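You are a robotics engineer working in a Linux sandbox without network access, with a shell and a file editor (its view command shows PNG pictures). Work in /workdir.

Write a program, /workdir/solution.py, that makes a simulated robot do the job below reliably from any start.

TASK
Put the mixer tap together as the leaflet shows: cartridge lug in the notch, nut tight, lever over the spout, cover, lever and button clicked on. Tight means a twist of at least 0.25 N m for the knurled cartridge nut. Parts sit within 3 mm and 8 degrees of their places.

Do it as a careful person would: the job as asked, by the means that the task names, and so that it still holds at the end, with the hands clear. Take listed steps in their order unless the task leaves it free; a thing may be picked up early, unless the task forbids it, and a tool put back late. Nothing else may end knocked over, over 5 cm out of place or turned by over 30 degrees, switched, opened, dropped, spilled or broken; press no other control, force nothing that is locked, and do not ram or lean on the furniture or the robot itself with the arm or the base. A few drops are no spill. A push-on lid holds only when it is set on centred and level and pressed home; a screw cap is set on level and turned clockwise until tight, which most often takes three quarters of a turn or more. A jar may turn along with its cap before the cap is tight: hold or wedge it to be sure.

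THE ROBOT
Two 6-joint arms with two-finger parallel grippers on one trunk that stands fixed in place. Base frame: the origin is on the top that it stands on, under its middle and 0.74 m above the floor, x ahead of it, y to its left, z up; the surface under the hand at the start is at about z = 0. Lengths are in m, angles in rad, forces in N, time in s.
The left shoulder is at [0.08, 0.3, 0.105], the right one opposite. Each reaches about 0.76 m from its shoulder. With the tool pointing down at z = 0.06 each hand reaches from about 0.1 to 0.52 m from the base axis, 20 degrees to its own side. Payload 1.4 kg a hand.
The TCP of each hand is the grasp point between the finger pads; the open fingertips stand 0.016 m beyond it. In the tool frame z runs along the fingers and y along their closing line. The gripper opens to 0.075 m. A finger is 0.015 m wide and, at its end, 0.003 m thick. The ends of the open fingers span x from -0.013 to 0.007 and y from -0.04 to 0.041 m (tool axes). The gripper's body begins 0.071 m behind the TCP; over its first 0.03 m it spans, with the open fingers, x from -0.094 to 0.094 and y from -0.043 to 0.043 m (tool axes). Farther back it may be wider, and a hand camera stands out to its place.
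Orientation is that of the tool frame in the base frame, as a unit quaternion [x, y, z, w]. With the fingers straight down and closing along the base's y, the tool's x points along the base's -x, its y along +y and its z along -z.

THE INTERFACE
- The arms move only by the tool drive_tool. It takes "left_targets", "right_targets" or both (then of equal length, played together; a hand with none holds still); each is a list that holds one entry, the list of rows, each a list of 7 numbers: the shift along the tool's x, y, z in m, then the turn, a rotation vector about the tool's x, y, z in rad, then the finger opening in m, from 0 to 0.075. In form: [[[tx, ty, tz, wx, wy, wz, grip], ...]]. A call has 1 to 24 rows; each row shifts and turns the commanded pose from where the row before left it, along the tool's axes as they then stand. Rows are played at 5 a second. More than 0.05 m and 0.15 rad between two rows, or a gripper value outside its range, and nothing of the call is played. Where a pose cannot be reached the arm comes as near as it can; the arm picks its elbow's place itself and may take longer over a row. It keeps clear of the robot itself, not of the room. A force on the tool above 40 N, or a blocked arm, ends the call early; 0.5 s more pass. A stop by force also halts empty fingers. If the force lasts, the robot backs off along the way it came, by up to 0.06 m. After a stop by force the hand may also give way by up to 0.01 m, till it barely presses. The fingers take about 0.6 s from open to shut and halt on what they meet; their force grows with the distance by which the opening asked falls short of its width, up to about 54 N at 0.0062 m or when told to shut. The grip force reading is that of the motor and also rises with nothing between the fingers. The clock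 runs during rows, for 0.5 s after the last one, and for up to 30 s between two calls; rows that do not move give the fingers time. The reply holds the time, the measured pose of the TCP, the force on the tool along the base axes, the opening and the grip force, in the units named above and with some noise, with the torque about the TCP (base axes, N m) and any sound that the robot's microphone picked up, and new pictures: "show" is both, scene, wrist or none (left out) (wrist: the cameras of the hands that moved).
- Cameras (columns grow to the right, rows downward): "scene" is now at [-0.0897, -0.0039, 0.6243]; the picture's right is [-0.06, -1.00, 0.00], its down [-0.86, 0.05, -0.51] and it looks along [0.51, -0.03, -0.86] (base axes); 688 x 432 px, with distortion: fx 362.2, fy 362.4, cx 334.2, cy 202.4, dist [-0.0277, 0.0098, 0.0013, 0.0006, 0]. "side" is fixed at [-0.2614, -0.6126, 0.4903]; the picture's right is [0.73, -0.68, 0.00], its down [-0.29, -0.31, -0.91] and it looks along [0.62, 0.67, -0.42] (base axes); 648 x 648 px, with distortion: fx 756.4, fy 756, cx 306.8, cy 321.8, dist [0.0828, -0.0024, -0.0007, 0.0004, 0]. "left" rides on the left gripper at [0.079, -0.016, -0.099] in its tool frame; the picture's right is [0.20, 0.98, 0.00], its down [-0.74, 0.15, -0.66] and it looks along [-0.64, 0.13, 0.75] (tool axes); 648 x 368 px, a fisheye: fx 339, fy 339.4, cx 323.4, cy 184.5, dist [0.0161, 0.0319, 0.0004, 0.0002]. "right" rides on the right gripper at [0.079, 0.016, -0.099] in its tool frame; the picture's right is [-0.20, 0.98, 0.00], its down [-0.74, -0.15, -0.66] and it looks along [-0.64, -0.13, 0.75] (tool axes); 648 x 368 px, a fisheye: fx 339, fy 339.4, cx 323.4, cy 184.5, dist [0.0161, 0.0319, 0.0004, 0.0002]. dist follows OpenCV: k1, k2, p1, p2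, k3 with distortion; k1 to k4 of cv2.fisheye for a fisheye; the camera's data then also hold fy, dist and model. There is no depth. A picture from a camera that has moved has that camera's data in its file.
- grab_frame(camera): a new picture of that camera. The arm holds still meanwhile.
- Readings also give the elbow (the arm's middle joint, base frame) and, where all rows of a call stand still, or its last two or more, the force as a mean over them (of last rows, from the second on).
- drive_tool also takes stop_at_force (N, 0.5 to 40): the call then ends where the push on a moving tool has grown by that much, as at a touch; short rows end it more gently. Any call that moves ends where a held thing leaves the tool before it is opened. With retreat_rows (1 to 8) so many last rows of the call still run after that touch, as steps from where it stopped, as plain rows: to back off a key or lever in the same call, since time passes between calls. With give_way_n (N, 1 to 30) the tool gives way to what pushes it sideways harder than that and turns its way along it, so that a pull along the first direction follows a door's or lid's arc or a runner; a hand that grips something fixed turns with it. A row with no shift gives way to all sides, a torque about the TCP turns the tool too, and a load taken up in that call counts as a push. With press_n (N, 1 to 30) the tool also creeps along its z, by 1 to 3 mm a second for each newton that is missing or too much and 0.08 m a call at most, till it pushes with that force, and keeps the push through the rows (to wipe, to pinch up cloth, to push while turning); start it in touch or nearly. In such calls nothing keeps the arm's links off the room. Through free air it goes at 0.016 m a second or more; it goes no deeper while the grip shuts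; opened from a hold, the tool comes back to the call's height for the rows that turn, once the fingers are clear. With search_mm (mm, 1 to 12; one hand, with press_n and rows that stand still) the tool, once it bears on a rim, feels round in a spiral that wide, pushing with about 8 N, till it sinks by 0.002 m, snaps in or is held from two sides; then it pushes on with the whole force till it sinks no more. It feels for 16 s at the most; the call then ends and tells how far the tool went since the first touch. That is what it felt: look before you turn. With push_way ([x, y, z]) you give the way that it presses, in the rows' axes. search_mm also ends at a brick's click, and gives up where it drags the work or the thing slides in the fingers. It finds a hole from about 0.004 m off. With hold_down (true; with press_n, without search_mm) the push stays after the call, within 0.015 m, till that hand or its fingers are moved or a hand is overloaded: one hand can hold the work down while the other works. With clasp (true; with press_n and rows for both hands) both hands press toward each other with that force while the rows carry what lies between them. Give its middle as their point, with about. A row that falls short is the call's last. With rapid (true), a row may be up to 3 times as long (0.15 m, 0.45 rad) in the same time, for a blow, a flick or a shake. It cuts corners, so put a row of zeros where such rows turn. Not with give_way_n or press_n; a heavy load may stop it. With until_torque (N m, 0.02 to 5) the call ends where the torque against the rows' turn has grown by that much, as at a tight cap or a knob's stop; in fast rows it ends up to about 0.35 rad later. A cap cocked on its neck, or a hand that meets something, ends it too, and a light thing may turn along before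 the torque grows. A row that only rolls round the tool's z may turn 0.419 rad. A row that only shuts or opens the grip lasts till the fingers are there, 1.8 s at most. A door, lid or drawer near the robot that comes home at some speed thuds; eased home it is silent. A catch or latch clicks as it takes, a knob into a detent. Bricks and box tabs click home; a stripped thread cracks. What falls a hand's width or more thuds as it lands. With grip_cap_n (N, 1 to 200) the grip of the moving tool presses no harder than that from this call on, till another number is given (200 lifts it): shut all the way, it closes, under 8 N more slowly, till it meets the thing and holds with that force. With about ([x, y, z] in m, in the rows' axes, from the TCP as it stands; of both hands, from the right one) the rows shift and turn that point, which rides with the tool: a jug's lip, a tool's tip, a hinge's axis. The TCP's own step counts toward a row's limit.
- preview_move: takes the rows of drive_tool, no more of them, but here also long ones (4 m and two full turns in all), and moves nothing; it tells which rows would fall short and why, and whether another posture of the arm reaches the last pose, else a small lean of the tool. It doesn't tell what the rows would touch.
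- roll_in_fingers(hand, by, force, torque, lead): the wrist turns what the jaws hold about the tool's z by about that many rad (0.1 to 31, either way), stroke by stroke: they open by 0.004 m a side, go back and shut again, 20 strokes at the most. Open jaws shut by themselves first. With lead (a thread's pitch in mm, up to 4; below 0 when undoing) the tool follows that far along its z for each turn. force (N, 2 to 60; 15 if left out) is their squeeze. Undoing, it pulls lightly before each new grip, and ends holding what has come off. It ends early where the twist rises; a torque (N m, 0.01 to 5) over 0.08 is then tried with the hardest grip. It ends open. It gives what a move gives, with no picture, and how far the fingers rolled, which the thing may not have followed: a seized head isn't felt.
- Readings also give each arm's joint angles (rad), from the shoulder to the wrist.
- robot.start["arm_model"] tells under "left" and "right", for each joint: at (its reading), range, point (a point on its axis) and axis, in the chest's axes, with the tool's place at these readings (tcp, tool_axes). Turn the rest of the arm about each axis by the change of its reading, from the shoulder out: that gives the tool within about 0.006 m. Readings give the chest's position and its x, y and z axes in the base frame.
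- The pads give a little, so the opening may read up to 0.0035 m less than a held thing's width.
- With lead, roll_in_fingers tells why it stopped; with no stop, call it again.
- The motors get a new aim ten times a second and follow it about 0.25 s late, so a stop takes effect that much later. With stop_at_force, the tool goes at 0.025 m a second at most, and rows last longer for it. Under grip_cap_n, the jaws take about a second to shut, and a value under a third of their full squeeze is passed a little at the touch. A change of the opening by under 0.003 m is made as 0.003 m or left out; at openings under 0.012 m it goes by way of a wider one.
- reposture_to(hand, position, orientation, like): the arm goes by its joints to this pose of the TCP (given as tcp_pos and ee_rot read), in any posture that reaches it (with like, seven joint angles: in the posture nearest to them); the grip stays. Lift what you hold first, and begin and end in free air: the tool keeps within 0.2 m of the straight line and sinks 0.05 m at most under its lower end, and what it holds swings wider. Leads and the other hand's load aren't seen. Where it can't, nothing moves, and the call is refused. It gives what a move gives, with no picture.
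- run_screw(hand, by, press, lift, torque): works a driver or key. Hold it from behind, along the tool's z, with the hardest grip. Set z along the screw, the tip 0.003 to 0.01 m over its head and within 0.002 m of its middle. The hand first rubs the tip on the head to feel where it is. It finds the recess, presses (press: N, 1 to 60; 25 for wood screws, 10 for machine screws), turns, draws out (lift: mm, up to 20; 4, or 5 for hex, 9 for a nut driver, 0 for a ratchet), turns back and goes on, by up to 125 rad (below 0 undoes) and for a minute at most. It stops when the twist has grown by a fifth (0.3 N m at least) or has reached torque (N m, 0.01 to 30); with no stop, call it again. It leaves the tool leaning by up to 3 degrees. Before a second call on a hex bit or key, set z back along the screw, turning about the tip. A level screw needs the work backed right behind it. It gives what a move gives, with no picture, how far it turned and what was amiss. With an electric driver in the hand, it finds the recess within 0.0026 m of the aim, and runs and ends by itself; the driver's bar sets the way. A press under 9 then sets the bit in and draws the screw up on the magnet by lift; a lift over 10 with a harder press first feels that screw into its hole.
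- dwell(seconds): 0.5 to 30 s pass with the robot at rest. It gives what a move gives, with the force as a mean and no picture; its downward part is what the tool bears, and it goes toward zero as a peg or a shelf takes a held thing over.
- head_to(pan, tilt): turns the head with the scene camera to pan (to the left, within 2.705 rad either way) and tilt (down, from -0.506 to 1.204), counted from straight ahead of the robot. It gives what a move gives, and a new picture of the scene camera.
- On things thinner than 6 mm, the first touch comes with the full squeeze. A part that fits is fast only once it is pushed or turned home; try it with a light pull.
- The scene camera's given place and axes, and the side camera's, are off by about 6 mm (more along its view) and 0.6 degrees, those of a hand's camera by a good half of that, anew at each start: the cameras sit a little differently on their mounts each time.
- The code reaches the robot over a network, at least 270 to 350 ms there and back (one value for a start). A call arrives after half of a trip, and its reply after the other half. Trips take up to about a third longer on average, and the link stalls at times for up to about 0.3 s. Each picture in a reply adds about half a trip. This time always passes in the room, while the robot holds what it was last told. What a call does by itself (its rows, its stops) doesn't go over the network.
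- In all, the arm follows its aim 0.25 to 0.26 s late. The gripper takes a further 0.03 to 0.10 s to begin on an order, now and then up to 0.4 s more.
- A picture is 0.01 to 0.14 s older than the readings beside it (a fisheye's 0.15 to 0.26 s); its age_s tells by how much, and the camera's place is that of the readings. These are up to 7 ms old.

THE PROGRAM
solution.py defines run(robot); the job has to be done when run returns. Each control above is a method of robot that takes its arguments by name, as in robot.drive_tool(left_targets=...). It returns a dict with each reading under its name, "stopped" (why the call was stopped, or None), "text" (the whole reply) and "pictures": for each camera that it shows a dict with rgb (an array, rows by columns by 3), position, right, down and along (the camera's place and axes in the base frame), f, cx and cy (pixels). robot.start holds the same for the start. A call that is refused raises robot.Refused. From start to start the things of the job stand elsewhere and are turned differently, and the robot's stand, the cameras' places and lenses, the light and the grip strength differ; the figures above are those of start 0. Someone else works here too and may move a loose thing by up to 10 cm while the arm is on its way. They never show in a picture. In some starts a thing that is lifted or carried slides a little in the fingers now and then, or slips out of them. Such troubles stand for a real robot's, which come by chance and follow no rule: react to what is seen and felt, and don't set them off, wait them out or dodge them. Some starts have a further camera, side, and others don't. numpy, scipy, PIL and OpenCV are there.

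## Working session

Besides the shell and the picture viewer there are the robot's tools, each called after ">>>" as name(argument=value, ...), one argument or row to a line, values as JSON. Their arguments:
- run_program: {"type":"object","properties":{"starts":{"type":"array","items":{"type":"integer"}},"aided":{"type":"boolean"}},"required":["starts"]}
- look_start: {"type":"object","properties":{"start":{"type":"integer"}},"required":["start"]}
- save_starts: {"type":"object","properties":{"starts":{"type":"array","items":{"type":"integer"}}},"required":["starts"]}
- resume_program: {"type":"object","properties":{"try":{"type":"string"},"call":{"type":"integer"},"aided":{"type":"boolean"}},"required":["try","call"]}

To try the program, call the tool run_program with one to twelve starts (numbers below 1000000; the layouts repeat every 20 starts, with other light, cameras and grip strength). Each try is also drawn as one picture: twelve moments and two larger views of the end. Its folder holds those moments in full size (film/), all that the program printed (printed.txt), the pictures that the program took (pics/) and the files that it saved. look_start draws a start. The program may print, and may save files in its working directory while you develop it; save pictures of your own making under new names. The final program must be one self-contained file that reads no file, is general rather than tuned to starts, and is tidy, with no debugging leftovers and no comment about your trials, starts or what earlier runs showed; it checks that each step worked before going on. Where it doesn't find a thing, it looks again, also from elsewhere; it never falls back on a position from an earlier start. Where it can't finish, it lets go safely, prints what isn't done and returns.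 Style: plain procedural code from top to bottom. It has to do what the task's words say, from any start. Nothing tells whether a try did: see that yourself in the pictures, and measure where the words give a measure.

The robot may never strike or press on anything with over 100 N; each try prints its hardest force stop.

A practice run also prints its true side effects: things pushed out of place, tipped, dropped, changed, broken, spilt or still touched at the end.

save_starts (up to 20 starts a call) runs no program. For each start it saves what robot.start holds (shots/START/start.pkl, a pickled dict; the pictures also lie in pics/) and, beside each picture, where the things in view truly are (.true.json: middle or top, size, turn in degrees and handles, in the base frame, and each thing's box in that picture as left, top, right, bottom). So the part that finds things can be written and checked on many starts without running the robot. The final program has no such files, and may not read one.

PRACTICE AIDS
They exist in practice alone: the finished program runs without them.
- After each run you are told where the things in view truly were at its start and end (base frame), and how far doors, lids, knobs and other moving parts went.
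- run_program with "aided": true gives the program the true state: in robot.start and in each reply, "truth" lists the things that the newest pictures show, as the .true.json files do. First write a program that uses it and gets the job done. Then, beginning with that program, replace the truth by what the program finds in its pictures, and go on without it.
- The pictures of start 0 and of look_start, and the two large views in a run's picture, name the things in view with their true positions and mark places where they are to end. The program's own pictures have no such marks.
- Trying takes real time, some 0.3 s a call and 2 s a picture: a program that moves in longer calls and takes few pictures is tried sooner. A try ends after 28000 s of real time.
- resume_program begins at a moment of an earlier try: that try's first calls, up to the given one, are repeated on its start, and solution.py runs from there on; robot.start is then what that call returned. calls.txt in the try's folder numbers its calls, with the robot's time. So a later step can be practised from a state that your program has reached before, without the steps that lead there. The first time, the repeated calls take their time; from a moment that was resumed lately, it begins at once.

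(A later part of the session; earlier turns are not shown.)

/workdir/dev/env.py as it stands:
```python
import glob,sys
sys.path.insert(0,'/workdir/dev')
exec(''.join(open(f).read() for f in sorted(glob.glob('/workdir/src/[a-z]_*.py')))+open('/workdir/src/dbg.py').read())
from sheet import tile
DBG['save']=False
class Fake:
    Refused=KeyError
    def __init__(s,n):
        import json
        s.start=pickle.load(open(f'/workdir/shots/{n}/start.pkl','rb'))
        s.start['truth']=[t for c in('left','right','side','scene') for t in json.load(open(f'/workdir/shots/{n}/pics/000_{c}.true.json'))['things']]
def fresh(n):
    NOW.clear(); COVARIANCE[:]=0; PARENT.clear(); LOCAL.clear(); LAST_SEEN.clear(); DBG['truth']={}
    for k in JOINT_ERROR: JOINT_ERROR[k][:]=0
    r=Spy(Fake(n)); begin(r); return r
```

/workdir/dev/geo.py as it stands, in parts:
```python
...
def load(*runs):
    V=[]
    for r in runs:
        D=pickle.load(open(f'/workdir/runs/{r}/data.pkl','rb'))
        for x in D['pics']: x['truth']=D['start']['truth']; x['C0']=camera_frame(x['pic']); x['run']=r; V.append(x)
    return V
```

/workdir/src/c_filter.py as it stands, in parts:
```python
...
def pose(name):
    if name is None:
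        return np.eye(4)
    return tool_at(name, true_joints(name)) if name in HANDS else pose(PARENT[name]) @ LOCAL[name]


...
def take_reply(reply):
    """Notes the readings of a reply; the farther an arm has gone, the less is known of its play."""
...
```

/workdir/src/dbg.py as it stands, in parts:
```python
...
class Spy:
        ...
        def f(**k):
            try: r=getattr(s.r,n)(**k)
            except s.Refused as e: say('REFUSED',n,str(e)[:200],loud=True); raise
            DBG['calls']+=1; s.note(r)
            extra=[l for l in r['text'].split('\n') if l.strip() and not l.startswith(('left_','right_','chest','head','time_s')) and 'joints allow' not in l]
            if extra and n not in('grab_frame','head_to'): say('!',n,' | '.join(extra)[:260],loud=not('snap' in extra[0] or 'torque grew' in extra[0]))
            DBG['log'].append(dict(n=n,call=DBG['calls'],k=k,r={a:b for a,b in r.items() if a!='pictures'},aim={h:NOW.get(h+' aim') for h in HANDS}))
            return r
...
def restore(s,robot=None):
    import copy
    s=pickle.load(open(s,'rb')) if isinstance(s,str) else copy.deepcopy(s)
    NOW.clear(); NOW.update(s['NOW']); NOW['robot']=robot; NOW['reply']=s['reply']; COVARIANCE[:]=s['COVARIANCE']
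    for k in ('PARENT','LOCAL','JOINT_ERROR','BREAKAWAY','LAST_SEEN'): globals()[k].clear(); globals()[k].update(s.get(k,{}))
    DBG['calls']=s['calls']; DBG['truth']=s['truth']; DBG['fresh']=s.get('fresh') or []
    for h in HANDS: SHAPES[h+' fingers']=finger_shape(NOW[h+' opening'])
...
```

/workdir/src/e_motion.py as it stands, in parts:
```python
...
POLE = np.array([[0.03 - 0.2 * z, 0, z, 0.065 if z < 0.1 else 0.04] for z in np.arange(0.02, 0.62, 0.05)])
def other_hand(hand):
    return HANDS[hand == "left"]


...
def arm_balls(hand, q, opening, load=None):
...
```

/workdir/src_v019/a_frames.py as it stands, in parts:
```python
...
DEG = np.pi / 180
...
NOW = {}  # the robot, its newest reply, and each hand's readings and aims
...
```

>>> run_program(
  starts=[41,44,45,46,47,48,49,50,51,52,53,54],
  aided=true,
)

```text
start 41: the program ran to its end; ended at 746 s after 409 calls; force stops 0; side effects: none; picture: runs/023_start41/film.png
truly, at the start (base frame, m): tap body middle [0.234, 0.001, 0.056], turned -71.0 degrees; seal plate middle [0.185, 0.185, 0.011], turned -90.0 degrees; tap cartridge middle [0.26, 0.253, 0.034], turned -180.0 degrees; waste rod middle [0.36, -0.305, 0.053], turned -90.0 degrees; knurled cartridge nut middle [0.35, 0.19, 0.017], turned -90.0 degrees; dome cover middle [0.345, -0.22, 0.024], turned -90.0 degrees; tap lever middle [0.217, -0.225, 0.021], turned -90.0 degrees; lever button middle [0.21, -0.305, 0.011], turned -90.0 degrees; green lever tray middle [0.27, -0.26, 0.02], turned -90.0 degrees; green cartridge tray middle [0.27, 0.22, 0.006], turned -90.0 degrees; mixer tap leaflet middle [0.517, -0.02, 0.133], turned -90.0 degrees
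truly, at the end (base frame, m): tap body middle [0.234, 0.001, 0.056], turned -71.0 degrees; seal plate middle [0.257, 0.008, 0.09], turned -157.0 degrees; tap cartridge middle [0.258, 0.009, 0.125], turned -68.0 degrees; waste rod middle [0.299, 0.022, 0.083], turned 41.0 degrees; knurled cartridge nut middle [0.257, 0.008, 0.116], turned 1.0 degrees; dome cover middle [0.257, 0.008, 0.119], turned 26.0 degrees; tap lever middle [0.226, -0.002, 0.154], turned -72.0 degrees; lever button middle [0.257, 0.008, 0.169], turned -114.0 degrees; green lever tray middle [0.27, -0.26, 0.02], turned -90.0 degrees; green cartridge tray middle [0.27, 0.22, 0.006], turned -90.0 degrees
c232 nut turns 2.98 twist 0.55
c304 SLID lever [ 0.2  1.1  0.4 -2.1 -0.3 -3.6] 0.68 pic 53
c409 == end: sim 746s real 1156s cpu 44s pics 71

start 44: the program ran to its end; ended at 141 s after 63 calls; force stops 0; side effects: none; picture: runs/023_start44/film.png
truly, at the start (base frame, m): tap body middle [0.381, -0.04, 0.056], turned -99.0 degrees; seal plate middle [0.282, 0.188, 0.011], turned -89.0 degrees; tap cartridge middle [0.356, 0.258, 0.034], turned -179.0 degrees; waste rod middle [0.46, -0.305, 0.053], turned -90.0 degrees; knurled cartridge nut middle [0.447, 0.195, 0.017], turned -89.0 degrees; dome cover middle [0.445, -0.22, 0.024], turned -90.0 degrees; tap lever middle [0.317, -0.225, 0.021], turned -90.0 degrees; lever button middle [0.31, -0.305, 0.011], turned -90.0 degrees; green lever tray middle [0.37, -0.26, 0.02], turned -90.0 degrees; green cartridge tray middle [0.367, 0.224, 0.006], turned -89.0 degrees; mixer tap leaflet middle [0.617, -0.02, 0.133], turned -90.0 degrees
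truly, at the end (base frame, m): tap body middle [0.381, -0.04, 0.056], turned -99.0 degrees; seal plate middle [0.405, -0.044, 0.09], turned -131.0 degrees; tap cartridge middle [0.384, 0.188, 0.034], turned -177.0 degrees; waste rod middle [0.46, -0.305, 0.053], turned -90.0 degrees; knurled cartridge nut middle [0.447, 0.195, 0.017], turned -89.0 degrees; dome cover middle [0.445, -0.22, 0.024], turned -90.0 degrees; tap lever middle [0.317, -0.225, 0.021], turned -90.0 degrees; lever button middle [0.31, -0.305, 0.011], turned -90.0 degrees; green lever tray middle [0.37, -0.26, 0.02], turned -90.0 degrees; green cartridge tray middle [0.367, 0.224, 0.006], turned -89.0 degrees
c48 TROUBLE fit_part seal the left arm cannot reach there
c50 TROUBLE back_off the left arm cannot reach there
c52 TROUBLE back_off the left arm cannot reach there
c54 TROUBLE back_off the left arm cannot reach there
c56 TROUBLE back_off the left arm cannot reach there
c58 TROUBLE back_off the left arm cannot reach there
c60 TROUBLE back_off the left arm cannot reach there
c62 TROUBLE back_off the left arm cannot reach there
Not done: seal, cartridge, nut, cover, lever, button, rod, since the left arm cannot reach there.
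c63 == end: sim 141s real 185s cpu 18s pics 13

start 45: the program ran to its end; ended at 962 s after 599 calls; force stops 0; side effects: none; picture: runs/023_start45/film.png
truly, at the start (base frame, m): tap body middle [0.376, -0.026, 0.056], turned 59.0 degrees; seal plate middle [0.285, 0.185, 0.011], turned -90.0 degrees; tap cartridge middle [0.36, 0.253, 0.034], turned -180.0 degrees; waste rod middle [0.46, -0.305, 0.053], turned -90.0 degrees; knurled cartridge nut middle [0.45, 0.19, 0.017], turned -90.0 degrees; dome cover middle [0.445, -0.22, 0.024], turned -90.0 degrees; tap lever middle [0.317, -0.225, 0.021], turned -90.0 degrees; lever button middle [0.31, -0.305, 0.011], turned -90.0 degrees; green lever tray middle [0.37, -0.26, 0.02], turned -90.0 degrees; green cartridge tray middle [0.37, 0.22, 0.006], turned -90.0 degrees; mixer tap leaflet middle [0.617, -0.02, 0.133], turned -90.0 degrees
truly, at the end (base frame, m): tap body middle [0.376, -0.026, 0.056], turned 59.0 degrees; seal plate middle [0.356, -0.014, 0.09], turned -123.0 degrees; tap cartridge middle [0.354, -0.012, 0.125], turned 57.0 degrees; waste rod middle [0.319, 0.01, 0.083], turned 27.0 degrees; knurled cartridge nut middle [0.356, -0.014, 0.116], turned -59.0 degrees; dome cover middle [0.356, -0.014, 0.119], turned -9.0 degrees; tap lever middle [0.383, -0.031, 0.154], turned 58.0 degrees; lever button middle [0.355, -0.013, 0.169], turned -133.0 degrees; green lever tray middle [0.37, -0.26, 0.02], turned -90.0 degrees; green cartridge tray middle [0.37, 0.22, 0.006], turned -90.0 degrees
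c352 nut turns 3.03 twist 0.68
c440 TROUBLE fit_part lever no grip on the lever leads to the tap
c457 SLID lever [0. 0. 0. 0. 0. 0.] 0.48 pic 62
c527 TROUBLE fit_part button the button catches on the way in
c599 == end: sim 962s real 1582s cpu 51s pics 84

start 46: the program ran to its end; ended at 683 s after 380 calls; force stops 0; side effects: none; picture: runs/023_start46/film.png
truly, at the start (base frame, m): tap body middle [0.249, 0.032, 0.056], turned 156.0 degrees; seal plate middle [0.185, 0.235, 0.011], turned -90.0 degrees; tap cartridge middle [0.26, 0.303, 0.034], turned -180.0 degrees; waste rod middle [0.36, -0.255, 0.053], turned -90.0 degrees; knurled cartridge nut middle [0.35, 0.24, 0.017], turned -90.0 degrees; dome cover middle [0.345, -0.17, 0.024], turned -90.0 degrees; tap lever middle [0.217, -0.175, 0.021], turned -90.0 degrees; lever button middle [0.21, -0.255, 0.011], turned -90.0 degrees; green cartridge tray middle [0.27, 0.27, 0.006], turned -90.0 degrees; green lever tray middle [0.27, -0.21, 0.02], turned -90.0 degrees; mixer tap leaflet middle [0.52, 0.018, 0.133], turned -90.0 degrees
truly, at the end (base frame, m): tap body middle [0.249, 0.032, 0.056], turned 156.0 degrees; tap cartridge middle [0.238, 0.009, 0.125], turned 153.0 degrees; waste rod middle [0.36, -0.255, 0.053], turned -90.0 degrees; knurled cartridge nut middle [0.239, 0.01, 0.116], turned -70.0 degrees; dome cover middle [0.239, 0.01, 0.119], turned 15.0 degrees; tap lever middle [0.217, -0.175, 0.021], turned -90.0 degrees; lever button middle [0.21, -0.255, 0.011], turned -90.0 degrees; green cartridge tray middle [0.27, 0.27, 0.006], turned -90.0 degrees; green lever tray middle [0.27, -0.21, 0.02], turned -90.0 degrees
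c49 TROUBLE fit_part seal no grip on the seal leads to the tap
c66 SLID seal [ 2.1  0.1  2.2 -0.1  2.4  0. ] 0.75 pic 19
c234 nut turns 2.97 twist 0.57
c293 ! drive_tool left hand out of reach, approached as far as the arm can: row 6 (row 6: the arm would meet the robot's body; short by 0.005 m and 0.0 rad)
c293 TROUBLE fit_part lever the left arm was stopped (out of reach)
c305 ! drive_tool left hand out of reach, approached as far as the arm can: row 6 (row 6: the arm would meet the robot's body; short by 0.01 m and 0.0 rad)
c305 TROUBLE fit_part lever the left arm was stopped (out of reach)
c317 ! drive_tool left hand out of reach, approached as far as the arm can: row 4 (row 4: the arm would meet the robot's body; short by 0.004 m and 0.0 rad)
c317 TROUBLE fit_part lever the left arm was stopped (out of reach)
c329 ! drive_tool left hand out of reach, approached as far as the arm can: row 5 (row 5: the arm would meet the robot's body; short by 0.008 m and 0.0 rad)
c329 TROUBLE fit_part lever the left arm was stopped (out of reach)
c341 ! drive_tool left hand out of reach, approached as far as the arm can: row 5 (row 5: the arm would meet the robot's body; short by 0.011 m and 0.0 rad)
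c341 TROUBLE fit_part lever the left arm was stopped (out of reach)
c353 ! drive_tool left hand out of reach, approached as far as the arm can: row 5 (row 5: the arm would meet the robot's body; short by 0.011 m and 0.0 rad)
c353 TROUBLE fit_part lever the left arm was stopped (out of reach)
c365 ! drive_tool left hand out of reach, approached as far as the arm can: row 5 (row 5: the arm would meet the robot's body; short by 0.01 m and 0.0 rad)
c365 TROUBLE fit_part lever the left arm was stopped (out of reach)
c377 ! drive_tool left hand out of reach, approached as far as the arm can: row 5 (row 5: the arm would meet the robot's body; short by 0.009 m and 0.0 rad)
c377 TROUBLE fit_part lever the left arm was stopped (out of reach)
Not done: lever, button, rod, since the left arm was stopped (out of reach).
c380 == end: sim 683s real 1002s cpu 47s pics 73

start 47: the program ran to its end; ended at 879 s after 268 calls; force stops 0; side effects: none; picture: runs/023_start47/film.png
truly, at the start (base frame, m): tap body middle [0.408, -0.129, 0.056], turned -180.0 degrees; seal plate middle [0.285, 0.085, 0.011], turned -90.0 degrees; tap cartridge middle [0.36, 0.153, 0.034], turned -180.0 degrees; waste rod middle [0.46, -0.405, 0.053], turned -90.0 degrees; knurled cartridge nut middle [0.45, 0.09, 0.017], turned -90.0 degrees; dome cover middle [0.445, -0.32, 0.024], turned -90.0 degrees; tap lever middle [0.317, -0.325, 0.021], turned -90.0 degrees; lever button middle [0.31, -0.405, 0.011], turned -90.0 degrees; green lever tray middle [0.37, -0.36, 0.02], turned -90.0 degrees; green cartridge tray middle [0.37, 0.12, 0.006], turned -90.0 degrees; mixer tap leaflet middle [0.62, -0.128, 0.133], turned -89.0 degrees
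truly, at the end (base frame, m): tap body middle [0.328, -0.085, 0.056], turned -179.0 degrees; seal plate middle [0.328, -0.11, 0.09], turned -119.0 degrees; tap cartridge middle [0.342, 0.063, 0.021], turned 94.0 degrees; waste rod middle [0.46, -0.405, 0.053], turned -90.0 degrees; knurled cartridge nut middle [0.45, 0.09, 0.017], turned -90.0 degrees; dome cover middle [0.445, -0.32, 0.024], turned -90.0 degrees; tap lever middle [0.317, -0.325, 0.021], turned -90.0 degrees; lever button middle [0.31, -0.405, 0.011], turned -90.0 degrees; green lever tray middle [0.37, -0.36, 0.02], turned -90.0 degrees
c6 LOSE tap [0.407, -0.155, 0.0] yaw 90 tilt 0 pic 2
c6 found tap [0.327, -0.11, -0.0] yaw 91 tilt 0  e[-1.5 -0.8 -0.1] y-0 t0/0
c64 ! drive_tool heard: thud | stopped in row 6 (left hand): the held thing left the tool; the commanded pose is now the measured one
c64 LOSE cartridge [0.381, 0.023, 0.143] yaw 94 tilt 2 pic 19
c64 TROUBLE fit_part cartridge the cartridge slipped out of the fingers
c91 TROUBLE fit_part cartridge the cartridge is not to be found
c119 TROUBLE fit_part cartridge the cartridge is not to be found
c150 TROUBLE fit_part cartridge the cartridge is not to be found
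c178 TROUBLE fit_part cartridge the cartridge is not to be found
c208 TROUBLE fit_part cartridge the cartridge is not to be found
c238 TROUBLE fit_part cartridge the cartridge is not to be found
c267 TROUBLE fit_part cartridge the cartridge is not to be found
Not done: cartridge, nut, cover, lever, button, rod, since the cartridge is not to be found.
c268 == end: sim 879s real 978s cpu 147s pics 90

start 48: the program ran to its end; ended at 699 s after 396 calls; force stops 0; side effects: none; picture: runs/023_start48/film.png
truly, at the start (base frame, m): tap body middle [0.249, 0.041, 0.056], turned -98.0 degrees; seal plate middle [0.185, 0.235, 0.011], turned -90.0 degrees; tap cartridge middle [0.26, 0.303, 0.034], turned -180.0 degrees; waste rod middle [0.36, -0.255, 0.053], turned -90.0 degrees; knurled cartridge nut middle [0.35, 0.24, 0.017], turned -90.0 degrees; dome cover middle [0.345, -0.17, 0.024], turned -90.0 degrees; tap lever middle [0.217, -0.175, 0.021], turned -90.0 degrees; lever button middle [0.21, -0.255, 0.011], turned -90.0 degrees; green cartridge tray middle [0.27, 0.27, 0.006], turned -90.0 degrees; green lever tray middle [0.27, -0.21, 0.02], turned -90.0 degrees; mixer tap leaflet middle [0.517, 0.03, 0.133], turned -90.0 degrees
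truly, at the end (base frame, m): tap body middle [0.155, 0.017, 0.056], turned -92.0 degrees; seal plate middle [0.18, 0.016, 0.09], turned -74.0 degrees; tap cartridge middle [0.181, 0.017, 0.125], turned -90.0 degrees; waste rod middle [0.222, 0.016, 0.083], turned -8.0 degrees; knurled cartridge nut middle [0.179, 0.016, 0.116], turned -36.0 degrees; dome cover middle [0.179, 0.016, 0.119], turned 17.0 degrees; tap lever middle [0.147, 0.019, 0.154], turned -93.0 degrees; lever button middle [0.179, 0.017, 0.169], turned -82.0 degrees; green cartridge tray middle [0.27, 0.27, 0.006], turned -90.0 degrees; green lever tray middle [0.27, -0.21, 0.02], turned -90.0 degrees
c8 LOSE tap [0.272, 0.038, -0.0] yaw 173 tilt 0 pic 2
c8 found tap [0.18, 0.017, -0.0] yaw 178 tilt 0  e[ 0.7  0.4 -0. ] y0 t0/0
c210 nut turns 2.97 twist 0.57
c288 SLID lever [0. 0. 0. 0. 0. 0.] 0.55 pic 53
c290 SLID lever [-1.   0.6  0.3  1.6 -3.2  3.4] 0.68 pic 54
c396 == end: sim 699s real 1070s cpu 42s pics 71

start 49: the program ran to its end; ended at 924 s after 546 calls; force stops 0; side effects: none; picture: runs/023_start49/film.png
truly, at the start (base frame, m): tap body middle [0.236, -0.025, 0.056], turned -157.0 degrees; seal plate middle [0.185, 0.185, 0.011], turned -90.0 degrees; tap cartridge middle [0.26, 0.253, 0.034], turned -180.0 degrees; waste rod middle [0.36, -0.305, 0.053], turned -90.0 degrees; knurled cartridge nut middle [0.35, 0.19, 0.017], turned -90.0 degrees; dome cover middle [0.345, -0.22, 0.024], turned -90.0 degrees; tap lever middle [0.217, -0.225, 0.021], turned -90.0 degrees; lever button middle [0.21, -0.305, 0.011], turned -90.0 degrees; green lever tray middle [0.27, -0.26, 0.02], turned -90.0 degrees; green cartridge tray middle [0.27, 0.22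, 0.006], turned -90.0 degrees; mixer tap leaflet middle [0.517, -0.02, 0.133], turned -90.0 degrees; blue bulb tray middle [0.47, -0.524, -0.184], turned -90.0 degrees
truly, at the end (base frame, m): tap body middle [0.236, -0.025, 0.056], turned -157.0 degrees; seal plate middle [0.245, -0.047, 0.09], turned 165.0 degrees; tap cartridge middle [0.246, -0.049, 0.125], turned -157.0 degrees; waste rod middle [0.261, -0.087, 0.083], turned 37.0 degrees; knurled cartridge nut middle [0.246, -0.047, 0.116], turned -27.0 degrees; dome cover middle [0.246, -0.047, 0.119], turned 65.0 degrees; tap lever middle [0.233, -0.017, 0.154], turned -157.0 degrees; lever button middle [0.245, -0.047, 0.169], turned -99.0 degrees; green lever tray middle [0.27, -0.26, 0.02], turned -90.0 degrees; green cartridge tray middle [0.27, 0.22, 0.006], turned -90.0 degrees
c354 nut turns 2.98 twist 0.56
c419 ! drive_tool stopped in row 6 (left hand): the held thing left the tool; the commanded pose is now the measured one
c419 LOSE lever [0.251, -0.226, 0.054] yaw -180 tilt 1 pic 52
c419 TROUBLE fit_part lever the lever slipped out of the fingers
c427 found lever [0.248, -0.225, 0.005] yaw -172 tilt 0  e[ 1. -1. -0.] y-1 t0/0
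c436 ! drive_tool left hand out of reach, approached as far as the arm can: row 1 (row 1: the arm would meet the robot's body; short by 0.005 m and 0.017 rad)
c436 TROUBLE fit_part lever the left arm was stopped (out of reach)
c546 == end: sim 924s real 1489s cpu 51s pics 79

start 50: the program ran to its end; ended at 845 s after 503 calls; force stops 0; side effects: none; picture: runs/023_start50/film.png
truly, at the start (base frame, m): tap body middle [0.391, -0.037, 0.056], turned 104.0 degrees; seal plate middle [0.285, 0.185, 0.011], turned -90.0 degrees; tap cartridge middle [0.36, 0.253, 0.034], turned -180.0 degrees; waste rod middle [0.46, -0.305, 0.053], turned -90.0 degrees; knurled cartridge nut middle [0.45, 0.19, 0.017], turned -90.0 degrees; dome cover middle [0.445, -0.22, 0.024], turned -90.0 degrees; tap lever middle [0.317, -0.225, 0.021], turned -90.0 degrees; lever button middle [0.31, -0.305, 0.011], turned -90.0 degrees; green lever tray middle [0.37, -0.26, 0.02], turned -90.0 degrees; green cartridge tray middle [0.37, 0.22, 0.006], turned -90.0 degrees; mixer tap leaflet middle [0.617, -0.02, 0.133], turned -90.0 degrees
truly, at the end (base frame, m): tap body middle [0.391, -0.037, 0.056], turned 104.0 degrees; seal plate middle [0.368, -0.043, 0.09], turned -143.0 degrees; tap cartridge middle [0.366, -0.044, 0.125], turned 103.0 degrees; waste rod middle [0.325, -0.055, 0.083], turned 8.0 degrees; knurled cartridge nut middle [0.368, -0.043, 0.116], turned -38.0 degrees; dome cover middle [0.368, -0.043, 0.119], turned 41.0 degrees; tap lever middle [0.399, -0.036, 0.154], turned 104.0 degrees; lever button middle [0.368, -0.044, 0.169], turned -132.0 degrees; green lever tray middle [0.37, -0.26, 0.02], turned -90.0 degrees;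 green cartridge tray middle [0.37, 0.22, 0.006], turned -90.0 degrees
c264 nut turns 3.02 twist 0.56
c341 TROUBLE fit_part lever no grip on the lever leads to the tap
c398 TROUBLE fit_part button the fingers missed the button
c410 SLID button [-2.8  0.2 -0.6  0.3  0.1 -0.2] 0.78 pic 70
c431 TROUBLE fit_part button the button catches on the way in
c503 == end: sim 844s real 1313s cpu 53s pics 87

start 51: the program ran to its end; ended at 1690 s after 792 calls; force stops 0; side effects: none; picture: runs/023_start51/film.png
truly, at the start (base frame, m): tap body middle [0.266, -0.013, 0.056], turned -50.0 degrees; seal plate middle [0.185, 0.185, 0.011], turned -90.0 degrees; tap cartridge middle [0.26, 0.253, 0.034], turned -180.0 degrees; waste rod middle [0.36, -0.305, 0.053], turned -90.0 degrees; knurled cartridge nut middle [0.35, 0.19, 0.017], turned -90.0 degrees; dome cover middle [0.345, -0.22, 0.024], turned -90.0 degrees; tap lever middle [0.217, -0.225, 0.021], turned -90.0 degrees; lever button middle [0.21, -0.305, 0.011], turned -90.0 degrees; green lever tray middle [0.27, -0.26, 0.02], turned -90.0 degrees; green cartridge tray middle [0.27, 0.22, 0.006], turned -90.0 degrees; mixer tap leaflet middle [0.517, -0.02, 0.133], turned -90.0 degrees
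truly, at the end (base frame, m): tap body middle [0.266, -0.013, 0.056], turned -50.0 degrees; seal plate middle [0.284, 0.004, 0.09], turned -170.0 degrees; tap cartridge middle [0.286, 0.004, 0.125], turned -52.0 degrees; waste rod middle [0.301, 0.03, 0.063], turned -46.0 degrees; knurled cartridge nut middle [0.284, 0.003, 0.116], turned 16.0 degrees; dome cover middle [0.284, 0.003, 0.119], turned 54.0 degrees; tap lever middle [0.26, -0.018, 0.154], turned -50.0 degrees; lever button middle [0.285, 0.003, 0.169], turned 24.0 degrees; green lever tray middle [0.27, -0.26, 0.02], turned -90.0 degrees; green cartridge tray middle [0.27, 0.22, 0.006], turned -90.0 degrees
c63 ! drive_tool stopped in row 6 (left hand): the held thing left the tool; the commanded pose is now the measured one
c63 TROUBLE fit_part cartridge the left arm was stopped (stopped in row 6 (left hand): the held thing left the tool; the commanded pose is now the measured one)
c66 LOSE cartridge [0.284, 0.002, 0.134] yaw -140 tilt 1 pic 19
c66 TROUBLE fit_part cartridge the cartridge slipped out of the fingers
c74 found cartridge [0.271, 0.252, 0.005] yaw -94 tilt 0  e[ 1.2 -0.3 -0. ] y173 t0/0
c76 LOSE cartridge [0.271, 0.252, 0.005] yaw -94 tilt 0 pic 24
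c76 found cartridge [0.354, 0.284, 0.005] yaw -151 tilt 0  e[ 0.8  0.4 -0.1] y93 t0/0
c76 TROUBLE fit_part cartridge the cartridge is not where it was
c136 SLID nut [ 0.9 -0.1  3.9  0.2 -3.5 -0.2] 0.80 pic 38
c323 nut turns 2.99 twist 0.63
c415 TROUBLE fit_part lever the lever catches on the way in
c441 TROUBLE fit_part lever the lever catches on the way in
c466 TROUBLE fit_part lever the lever catches on the way in
c559 BADFIT rod  e[-0.3 -0.4  1.3] t1/5 pic 92
c585 LOSE rod [0.318, 0.03, 0.035] yaw -140 tilt 0 pic 96
c585 TROUBLE fit_part rod the rod is not on the tap
c613 TROUBLE fit_part rod the rod is not to be found
c640 TROUBLE fit_part rod the rod is not to be found
c671 TROUBLE fit_part rod the rod is not to be found
c699 TROUBLE fit_part rod the rod is not to be found
c730 TROUBLE fit_part rod the rod is not to be found
c757 TROUBLE fit_part rod the rod is not to be found
c791 TROUBLE fit_part rod the rod is not to be found
Not done: rod, since the rod is not to be found.
c792 == end: sim 1690s real 2206s cpu 142s pics 167

start 52: the program ran to its end; ended at 578 s after 324 calls; force stops 0; side effects: none; picture: runs/023_start52/film.png
truly, at the start (base frame, m): tap body middle [0.287, -0.015, 0.056], turned 166.0 degrees; seal plate middle [0.185, 0.185, 0.011], turned -90.0 degrees; tap cartridge middle [0.26, 0.253, 0.034], turned -180.0 degrees; waste rod middle [0.36, -0.305, 0.053], turned -90.0 degrees; knurled cartridge nut middle [0.35, 0.19, 0.017], turned -90.0 degrees; dome cover middle [0.345, -0.22, 0.024], turned -90.0 degrees; tap lever middle [0.217, -0.225, 0.021], turned -90.0 degrees; lever button middle [0.21, -0.305, 0.011], turned -90.0 degrees; green lever tray middle [0.27, -0.26, 0.02], turned -90.0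 degrees; green cartridge tray middle [0.27, 0.22, 0.006], turned -90.0 degrees; mixer tap leaflet middle [0.517, -0.02, 0.133], turned -90.0 degrees
truly, at the end (base frame, m): tap body middle [0.287, -0.015, 0.056], turned 166.0 degrees; seal plate middle [0.281, -0.039, 0.09], turned -147.0 degrees; tap cartridge middle [0.281, -0.04, 0.125], turned 167.0 degrees; waste rod middle [0.36, -0.305, 0.053], turned -90.0 degrees; knurled cartridge nut middle [0.281, -0.039, 0.116], turned -32.0 degrees; dome cover middle [0.281, -0.039, 0.119], turned 9.0 degrees; tap lever middle [0.217, -0.225, 0.021], turned -90.0 degrees; lever button middle [0.21, -0.305, 0.011], turned -90.0 degrees; green lever tray middle [0.27, -0.26, 0.02], turned -90.0 degrees; green cartridge tray middle [0.27, 0.22, 0.006], turned -90.0 degrees
c230 nut turns 2.98 twist 0.57
c291 ! drive_tool left hand out of reach, approached as far as the arm can: row 5 (row 5: the arm would meet the robot's body; short by 0.006 m and 0.0 rad)
c291 TROUBLE fit_part lever the left arm was stopped (out of reach)
c303 ! drive_tool left hand out of reach, approached as far as the arm can: row 5 (row 5: the arm would meet the robot's body; short by 0.004 m and 0.0 rad)
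c303 TROUBLE fit_part lever the left arm was stopped (out of reach)
c309 ! drive_tool right hand out of reach, approached as far as the arm can: row 5 (row 5: joint 4 at its end (1 is at the shoulder); short by 0.011 m and 0.035 rad)
c309 TROUBLE back_off the right arm was stopped (out of reach)
c311 TROUBLE back_off the left arm cannot reach there
c313 TROUBLE back_off the left arm cannot reach there
c316 ! drive_tool left hand out of reach, approached as far as the arm can: row 4 (row 4: the arm would meet the other arm; short by 0.006 m and 0.0 rad)
c316 TROUBLE back_off the left arm was stopped (out of reach)
c317 ! drive_tool left hand out of reach, approached as far as the arm can: row 1 (row 1: the arm would meet the other arm; short by 0.003 m and 0.0 rad)
c317 TROUBLE back_off the left arm was stopped (out of reach)
c319 TROUBLE back_off the left arm cannot reach there
Not done: lever, button, rod, since the left arm cannot reach there.
c319 REFUSED reposture_to it found no way there; nothing moved
c323 == end: sim 578s real 869s cpu 36s pics 55

start 53: the program ran to its end; ended at 787 s after 494 calls; force stops 0; side effects: none; picture: runs/023_start53/film.png
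truly, at the start (base frame, m): tap body middle [0.368, 0.007, 0.056], turned -90.0 degrees; seal plate middle [0.285, 0.185, 0.011], turned -90.0 degrees; tap cartridge middle [0.36, 0.253, 0.034], turned -180.0 degrees; waste rod middle [0.46, -0.305, 0.053], turned -90.0 degrees; knurled cartridge nut middle [0.45, 0.19, 0.017], turned -90.0 degrees; dome cover middle [0.445, -0.22, 0.024], turned -90.0 degrees; tap lever middle [0.317, -0.225, 0.021], turned -90.0 degrees; lever button middle [0.31, -0.305, 0.011], turned -90.0 degrees; green lever tray middle [0.37, -0.26, 0.02], turned -90.0 degrees; green cartridge tray middle [0.37, 0.22, 0.006], turned -90.0 degrees; mixer tap leaflet middle [0.617, -0.02, 0.133], turned -90.0 degrees
truly, at the end (base frame, m): tap body middle [0.368, 0.007, 0.056], turned -90.0 degrees; seal plate middle [0.392, 0.007, 0.09], turned -173.0 degrees; tap cartridge middle [0.394, 0.007, 0.125], turned -91.0 degrees; waste rod middle [0.436, 0.008, 0.083], turned 12.0 degrees; knurled cartridge nut middle [0.392, 0.007, 0.116], turned -36.0 degrees; dome cover middle [0.392, 0.007, 0.119], turned 16.0 degrees; tap lever middle [0.36, 0.007, 0.154], turned -90.0 degrees; lever button middle [0.392, 0.007, 0.169], turned -115.0 degrees; green lever tray middle [0.37, -0.26, 0.02], turned -90.0 degrees; green cartridge tray middle [0.37, 0.22, 0.006], turned -90.0 degrees
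c268 nut turns 2.99 twist 0.69
c436 TROUBLE fit_part rod no grip on the rod leads to the tap
c465 BADFIT rod  e[ 1.5  3.2 -0.9] t1/0 pic 78
c481 TROUBLE fit_part rod the right arm cannot reach there
c483 TROUBLE back_off the right arm cannot reach there
c485 TROUBLE back_off the right arm cannot reach there
c487 TROUBLE back_off the right arm cannot reach there
c489 TROUBLE back_off the right arm cannot reach there
c491 TROUBLE back_off the right arm cannot reach there
c493 TROUBLE back_off the right arm cannot reach there
Not done: rod, since the right arm cannot reach there.
c494 == end: sim 787s real 1211s cpu 45s pics 80

start 54: the program ran to its end; ended at 739 s after 405 calls; force stops 0; side effects: none; picture: runs/023_start54/film.png
truly, at the start (base frame, m): tap body middle [0.256, -0.029, 0.056], turned -115.0 degrees; seal plate middle [0.181, 0.186, 0.011], turned -90.0 degrees; tap cartridge middle [0.256, 0.254, 0.034], turned 180.0 degrees; waste rod middle [0.36, -0.305, 0.053], turned -90.0 degrees; knurled cartridge nut middle [0.346, 0.191, 0.017], turned -90.0 degrees; dome cover middle [0.345, -0.22, 0.024], turned -90.0 degrees; tap lever middle [0.217, -0.225, 0.021], turned -90.0 degrees; lever button middle [0.21, -0.305, 0.011], turned -90.0 degrees; green lever tray middle [0.27, -0.26, 0.02], turned -90.0 degrees; green cartridge tray middle [0.266, 0.221, 0.006], turned -90.0 degrees; mixer tap leaflet middle [0.517, -0.02, 0.133], turned -90.0 degrees
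truly, at the end (base frame, m): tap body middle [0.256, -0.029, 0.056], turned -115.0 degrees; seal plate middle [0.278, -0.039, 0.09], turned -155.0 degrees; tap cartridge middle [0.279, -0.039, 0.125], turned -115.0 degrees; waste rod middle [0.318, -0.059, 0.083], turned -19.0 degrees; knurled cartridge nut middle [0.278, -0.039, 0.116], turned -18.0 degrees; dome cover middle [0.278, -0.039, 0.119], turned 8.0 degrees; tap lever middle [0.248, -0.025, 0.154], turned -116.0 degrees; lever button middle [0.278, -0.039, 0.169], turned 34.0 degrees; green lever tray middle [0.27, -0.26, 0.02], turned -90.0 degrees; green cartridge tray middle [0.266, 0.221, 0.006], turned -90.0 degrees
c227 nut turns 2.97 twist 0.52
c299 SLID lever [0. 0. 0. 0. 0. 0.] 0.50 pic 55
c405 == end: sim 739s real 1137s cpu 47s pics 73
```

```bash
cd /workdir && cat > dev/t2.py <<'E'
exec(open("/workdir/dev/env.py").read())
run,a,b,hand=sys.argv[1],int(sys.argv[2]),int(sys.argv[3]),sys.argv[4]
log=pickle.load(open(f'/workdir/runs/{run}/log.pkl','rb'))
cp=max(c for c in (int(f.split('_')[-1][:-4]) for f in glob.glob(f'/workdir/runs/{run}/cp_*.pkl')) if c<=a)
restore(f'/workdir/runs/{run}/cp_{cp}.pkl')
def near(A,B):
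    D=np.linalg.norm(A[:,None,:3]-B[:,:3],axis=2)-A[:,3:]-B[:,3]; i,j=np.unravel_index(D.argmin(),D.shape); return round(D.min()*1000),i,j
for e in log:
    if a<=e['call']<=b and 'time_s' in e['r']:
        r=e['r']; take_reply(r); q=NOW[hand+' joints']; B=arm_balls(hand,q,NOW[hand+' opening']); o=other_hand(hand); O=arm_balls(o,NOW[o+' joints'],0.075)
        print(e['call'],e['n'][:5],(q/DEG).round(0),'self',near(B[14:],B[:6]),'pole',near(B,POLE),'other',near(B,O),'tcp',pose(hand)[:3,3].round(3).tolist(),'cam',B[16,:3].round(3).tolist(),'OUT' if 'out of reach' in r['text'] else '')
E
python3 dev/t2.py 023_start46 284 295 left; echo; python3 dev/t2.py 023_start52 284 320 left; echo;  python3 dev/t2.py 023_start49 430 446 left; grep -n "grip lever" runs/023_start{46,52,49}/log.txt | head -20
```

```text
284 drive [19. -6. 62. 74.  1. -1.] self (129, np.int64(2), np.int64(5)) pole (180, np.int64(0), np.int64(0)) other (222, np.int64(1), np.int64(28)) tcp [0.356, 0.406, 0.356] cam [0.242, 0.368, 0.369] 
285 drive [19. -6. 62. 74.  1. -1.] self (129, np.int64(2), np.int64(5)) pole (180, np.int64(0), np.int64(0)) other (222, np.int64(1), np.int64(28)) tcp [0.356, 0.406, 0.356] cam [0.242, 0.368, 0.369] 
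286 drive [19. -6. 62. 74.  1. -1.] self (129, np.int64(2), np.int64(5)) pole (180, np.int64(0), np.int64(0)) other (226, np.int64(4), np.int64(31)) tcp [0.356, 0.406, 0.356] cam [0.242, 0.368, 0.369] 
289 drive [19. -6. 62. 74.  1. -1.] self (129, np.int64(2), np.int64(5)) pole (180, np.int64(0), np.int64(0)) other (475, np.int64(1), np.int64(1)) tcp [0.356, 0.406, 0.356] cam [0.242, 0.368, 0.369] 
290 drive [-79.  47.  49.  69.  43.  73.] self (237, np.int64(1), np.int64(5)) pole (73, np.int64(7), np.int64(6)) other (45, np.int64(16), np.int64(1)) tcp [0.25, -0.174, 0.087] cam [0.125, -0.181, 0.112] 
291 drive [-80.  47.  48.  69.  43.  74.] self (237, np.int64(1), np.int64(5)) pole (70, np.int64(7), np.int64(6)) other (40, np.int64(16), np.int64(1)) tcp [0.246, -0.176, 0.086] cam [0.12, -0.184, 0.11] 
293 drive [-80.  47.  57.  61.  43.  74.] self (243, np.int64(1), np.int64(5)) pole (67, np.int64(7), np.int64(5)) other (45, np.int64(16), np.int64(1)) tcp [0.245, -0.174, 0.049] cam [0.12, -0.183, 0.073] OUT
294 drive [-80.  47.  57.  61.  43.  74.] self (244, np.int64(1), np.int64(5)) pole (67, np.int64(7), np.int64(5)) other (44, np.int64(16), np.int64(1)) tcp [0.245, -0.175, 0.049] cam [0.12, -0.184, 0.073] 
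295 drive [-80.  47.  57.  61.  43.  75.] self (244, np.int64(1), np.int64(5)) pole (67, np.int64(7), np.int64(5)) other (44, np.int64(16), np.int64(1)) tcp [0.245, -0.175, 0.049] cam [0.12, -0.184, 0.073] 

284 drive [21. -7. 63. 76. -2. -1.] self (122, np.int64(2), np.int64(5)) pole (175, np.int64(0), np.int64(0)) other (287, np.int64(3), np.int64(30)) tcp [0.348, 0.401, 0.356] cam [0.231, 0.36, 0.369] 
287 drive [21. -7. 63. 76. -2. -1.] self (122, np.int64(2), np.int64(5)) pole (175, np.int64(0), np.int64(0)) other (469, np.int64(1), np.int64(1)) tcp [0.348, 0.401, 0.356] cam [0.231, 0.36, 0.369] 
288 drive [-72.  50.  40.  65.  34.  57.] self (249, np.int64(8), np.int64(5)) pole (90, np.int64(6), np.int64(5)) other (78, np.int64(16), np.int64(1)) tcp [0.291, -0.199, 0.115] cam [0.167, -0.183, 0.141] 
289 drive [-79.  55.  38.  64.  37.  61.] self (252, np.int64(8), np.int64(5)) pole (57, np.int64(6), np.int64(4)) other (23, np.int64(16), np.int64(1)) tcp [0.241, -0.226, 0.08] cam [0.117, -0.205, 0.104] 
291 drive [-79.  54.  46.  59.  37.  61.] self (256, np.int64(1), np.int64(5)) pole (56, np.int64(7), np.int64(5)) other (31, np.int64(16), np.int64(1)) tcp [0.24, -0.221, 0.048] cam [0.117, -0.201, 0.074] OUT
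292 drive [-79.  54.  46.  59.  37.  61.] self (256, np.int64(1), np.int64(5)) pole (56, np.int64(7), np.int64(5)) other (31, np.int64(16), np.int64(1)) tcp [0.24, -0.221, 0.049] cam [0.117, -0.201, 0.074] 
293 drive [-79.  54.  47.  59.  37.  61.] self (256, np.int64(1), np.int64(5)) pole (57, np.int64(7), np.int64(5)) other (31, np.int64(16), np.int64(1)) tcp [0.24, -0.221, 0.049] cam [0.117, -0.201, 0.074] 
294 drive [-79.  54.  35.  67.  37.  61.] self (246, np.int64(8), np.int64(5)) pole (58, np.int64(6), np.int64(4)) other (28, np.int64(16), np.int64(1)) tcp [0.24, -0.224, 0.098] cam [0.118, -0.203, 0.121] 
295 drive [-79.  54.  35.  67.  37.  61.] self (246, np.int64(8), np.int64(5)) pole (58, np.int64(6), np.int64(4)) other (28, np.int64(16), np.int64(1)) tcp [0.24, -0.224, 0.098] cam [0.118, -0.203, 0.121] 
296 drive [-79.  54.  35.  67.  37.  61.] self (246, np.int64(8), np.int64(5)) pole (58, np.int64(6), np.int64(4)) other (28, np.int64(16), np.int64(1)) tcp [0.24, -0.224, 0.098] cam [0.118, -0.203, 0.121] 
297 drive [-79.  54.  35.  67.  37.  61.] self (247, np.int64(8), np.int64(5)) pole (58, np.int64(6), np.int64(4)) other (20, np.int64(14), np.int64(4)) tcp [0.24, -0.224, 0.097] cam [0.119, -0.203, 0.121] 
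299 drive [-79.  54.  35.  67.  37.  61.] self (246, np.int64(8), np.int64(5)) pole (58, np.int64(6), np.int64(4)) other (28, np.int64(16), np.int64(1)) tcp [0.24, -0.224, 0.097] cam [0.119, -0.203, 0.121] 
300 repos [-79.  54.  35.  68.  37.  61.] self (246, np.int64(8), np.int64(5)) pole (58, np.int64(6), np.int64(4)) other (28, np.int64(16), np.int64(1)) tcp [0.24, -0.225, 0.098] cam [0.118, -0.203, 0.122] 
301 drive [-79.  55.  38.  65.  37.  61.] self (250, np.int64(8), np.int64(5)) pole (58, np.int64(6), np.int64(4)) other (28, np.int64(16), np.int64(1)) tcp [0.243, -0.223, 0.078] cam [0.121, -0.203, 0.102] 
303 drive [-79.  54.  47.  59.  37.  61.] self (256, np.int64(1), np.int64(5)) pole (58, np.int64(7), np.int64(5)) other (33, np.int64(16), np.int64(1)) tcp [0.242, -0.22, 0.048] cam [0.12, -0.201, 0.074] OUT
304 drive [-79.  54.  47.  59.  37.  61.] self (256, np.int64(1), np.int64(5)) pole (58, np.int64(7), np.int64(5)) other (33, np.int64(16), np.int64(1)) tcp [0.242, -0.221, 0.049] cam [0.12, -0.201, 0.074] 
305 drive [-79.  54.  47.  58.  37.  61.] self (257, np.int64(1), np.int64(5)) pole (58, np.int64(7), np.int64(5)) other (32, np.int64(16), np.int64(1)) tcp [0.242, -0.221, 0.049] cam [0.12, -0.201, 0.074] 
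306 drive [-79.  54.  35.  67.  37.  61.] self (247, np.int64(8), np.int64(5)) pole (60, np.int64(6), np.int64(4)) other (30, np.int64(16), np.int64(1)) tcp [0.242, -0.223, 0.1] cam [0.12, -0.202, 0.123] 
307 drive [-79.  54.  35.  68.  37.  61.] self (246, np.int64(8), np.int64(5)) pole (60, np.int64(6), np.int64(4)) other (30, np.int64(16), np.int64(1)) tcp [0.242, -0.223, 0.1] cam [0.12, -0.201, 0.123] 
308 drive [-79.  54.  35.  67.  37.  61.] self (246, np.int64(8), np.int64(5)) pole (60, np.int64(6), np.int64(4)) other (30, np.int64(16), np.int64(1)) tcp [0.242, -0.223, 0.1] cam [0.12, -0.201, 0.123] 
309 drive [-79.  54.  35.  67.  37.  61.] self (246, np.int64(8), np.int64(5)) pole (60, np.int64(6), np.int64(4)) other (21, np.int64(14), np.int64(5)) tcp [0.242, -0.223, 0.101] cam [0.12, -0.202, 0.123] OUT
310 drive [-79.  54.  39.  65.  37.  61.] self (251, np.int64(8), np.int64(5)) pole (59, np.int64(7), np.int64(5)) other (17, np.int64(14), np.int64(4)) tcp [0.243, -0.222, 0.081] cam [0.12, -0.202, 0.104] 
311 drive [-79.  54.  39.  64.  37.  61.] self (252, np.int64(8), np.int64(5)) pole (59, np.int64(7), np.int64(5)) other (17, np.int64(14), np.int64(4)) tcp [0.243, -0.224, 0.082] cam [0.12, -0.203, 0.105] 
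312 drive [-79.  54.  42.  61.  37.  61.] self (255, np.int64(1), np.int64(5)) pole (58, np.int64(7), np.int64(5)) other (17, np.int64(14), np.int64(4)) tcp [0.243, -0.225, 0.067] cam [0.121, -0.205, 0.09] 
313 drive [-79.  54.  42.  61.  37.  61.] self (255, np.int64(1), np.int64(5)) pole (58, np.int64(7), np.int64(5)) other (17, np.int64(14), np.int64(4)) tcp [0.244, -0.226, 0.067] cam [0.121, -0.205, 0.09] 
314 drive [-79.  54.  44.  59.  37.  61.] self (258, np.int64(1), np.int64(5)) pole (58, np.int64(7), np.int64(5)) other (18, np.int64(14), np.int64(4)) tcp [0.244, -0.228, 0.058] cam [0.122, -0.208, 0.081] 
315 drive [-79.  54.  44.  59.  37.  61.] self (258, np.int64(1), np.int64(5)) pole (58, np.int64(7), np.int64(5)) other (18, np.int64(14), np.int64(4)) tcp [0.245, -0.228, 0.058] cam [0.121, -0.208, 0.081] 
316 drive [-79.  55.  33.  66.  37.  61.] self (250, np.int64(8), np.int64(5)) pole (57, np.int64(6), np.int64(4)) other (18, np.int64(14), np.int64(5)) tcp [0.244, -0.232, 0.101] cam [0.122, -0.21, 0.122] OUT
317 drive [-79.  55.  33.  67.  37.  61.] self (248, np.int64(8), np.int64(5)) pole (57, np.int64(6), np.int64(4)) other (18, np.int64(14), np.int64(4)) tcp [0.244, -0.23, 0.099] cam [0.122, -0.208, 0.121] OUT
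318 drive [-79.  55.  33.  67.  37.  61.] self (248, np.int64(8), np.int64(5)) pole (57, np.int64(6), np.int64(4)) other (18, np.int64(14), np.int64(4)) tcp [0.244, -0.23, 0.099] cam [0.122, -0.208, 0.121] 
319 drive [-79.  55.  33.  67.  37.  61.] self (248, np.int64(8), np.int64(5)) pole (57, np.int64(6), np.int64(4)) other (18, np.int64(14), np.int64(4)) tcp [0.244, -0.23, 0.099] cam [0.122, -0.208, 0.121] 
320 drive [ 8. -1. 59. 75.  4.  6.] self (129, np.int64(2), np.int64(5)) pole (175, np.int64(0), np.int64(0)) other (469, np.int64(1), np.int64(1)) tcp [0.391, 0.355, 0.348] cam [0.272, 0.318, 0.364] 

430 drive [-76.  58.  29.  68.  28.  48.] self (233, np.int64(2), np.int64(5)) pole (67, np.int64(6), np.int64(4)) other (55, np.int64(16), np.int64(1)) tcp [0.244, -0.224, 0.087] cam [0.132, -0.18, 0.127] 
432 drive [-76.  56.  46.  55.  28.  48.] self (261, np.int64(2), np.int64(5)) pole (69, np.int64(6), np.int64(4)) other (58, np.int64(16), np.int64(1)) tcp [0.244, -0.221, 0.022] cam [0.132, -0.179, 0.065] 
434 drive [-77.  55.  47.  54.  28.  48.] self (265, np.int64(2), np.int64(5)) pole (70, np.int64(6), np.int64(4)) other (53, np.int64(16), np.int64(1)) tcp [0.245, -0.226, 0.032] cam [0.133, -0.184, 0.072] 
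435 drive [-76.  55.  47.  54.  28.  48.] self (264, np.int64(2), np.int64(5)) pole (70, np.int64(6), np.int64(4)) other (54, np.int64(16), np.int64(1)) tcp [0.245, -0.225, 0.031] cam [0.133, -0.183, 0.072] 
436 drive [-77.  55.  46.  54.  29.  48.] self (264, np.int64(2), np.int64(5)) pole (68, np.int64(6), np.int64(4)) other (53, np.int64(16), np.int64(1)) tcp [0.243, -0.224, 0.031] cam [0.13, -0.183, 0.072] OUT
437 drive [-77.  55.  46.  55.  29.  48.] self (262, np.int64(2), np.int64(5)) pole (68, np.int64(7), np.int64(5)) other (54, np.int64(16), np.int64(1)) tcp [0.241, -0.221, 0.03] cam [0.129, -0.181, 0.071] 
438 drive [-77.  55.  46.  55.  29.  48.] self (262, np.int64(2), np.int64(5)) pole (68, np.int64(7), np.int64(5)) other (54, np.int64(16), np.int64(1)) tcp [0.241, -0.221, 0.03] cam [0.128, -0.181, 0.071] 
439 drive [-77.  60.  26.  71.  29.  49.] self (228, np.int64(2), np.int64(5)) pole (62, np.int64(6), np.int64(4)) other (51, np.int64(16), np.int64(1)) tcp [0.24, -0.221, 0.075] cam [0.127, -0.18, 0.117] 
441 repos [-77.  60.  26.  71.  29.  49.] self (228, np.int64(2), np.int64(5)) pole (62, np.int64(6), np.int64(4)) other (52, np.int64(16), np.int64(1)) tcp [0.24, -0.221, 0.077] cam [0.128, -0.181, 0.119] 
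442 drive [-76.  60.  29.  69.  28.  48.] self (233, np.int64(2), np.int64(5)) pole (65, np.int64(6), np.int64(4)) other (53, np.int64(16), np.int64(1)) tcp [0.242, -0.221, 0.064] cam [0.132, -0.18, 0.107] 
444 drive [-76.  56.  46.  56.  28.  48.] self (260, np.int64(2), np.int64(5)) pole (68, np.int64(6), np.int64(4)) other (58, np.int64(16), np.int64(1)) tcp [0.243, -0.22, 0.023] cam [0.132, -0.18, 0.066] 
446 drive [-76.  56.  47.  55.  29.  48.] self (263, np.int64(2), np.int64(5)) pole (69, np.int64(6), np.int64(4)) other (57, np.int64(16), np.int64(1)) tcp [0.244, -0.222, 0.023] cam [0.133, -0.181, 0.065] 
runs/023_start46/log.txt:176:c288     grip lever left lean 45 yaw 0
runs/023_start46/log.txt:185:c300     grip lever left lean 45 yaw 0
runs/023_start46/log.txt:194:c312     grip lever left lean 45 yaw 0
runs/023_start46/log.txt:203:c324     grip lever left lean 45 yaw 0
runs/023_start46/log.txt:212:c336     grip lever left lean 45 yaw 0
runs/023_start46/log.txt:221:c348     grip lever left lean 45 yaw 0
runs/023_start46/log.txt:230:c360     grip lever left lean 45 yaw 0
runs/023_start46/log.txt:239:c372     grip lever left lean 45 yaw 0
runs/023_start52/log.txt:164:c286     grip lever left lean 45 yaw -10
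runs/023_start52/log.txt:173:c298     grip lever left lean 45 yaw -10
runs/023_start49/log.txt:305:c407     grip lever left lean 35 yaw -30
runs/023_start49/log.txt:319:c427     grip lever left lean 35 yaw -22
runs/023_start49/log.txt:329:c440     grip lever left lean 35 yaw -21
```

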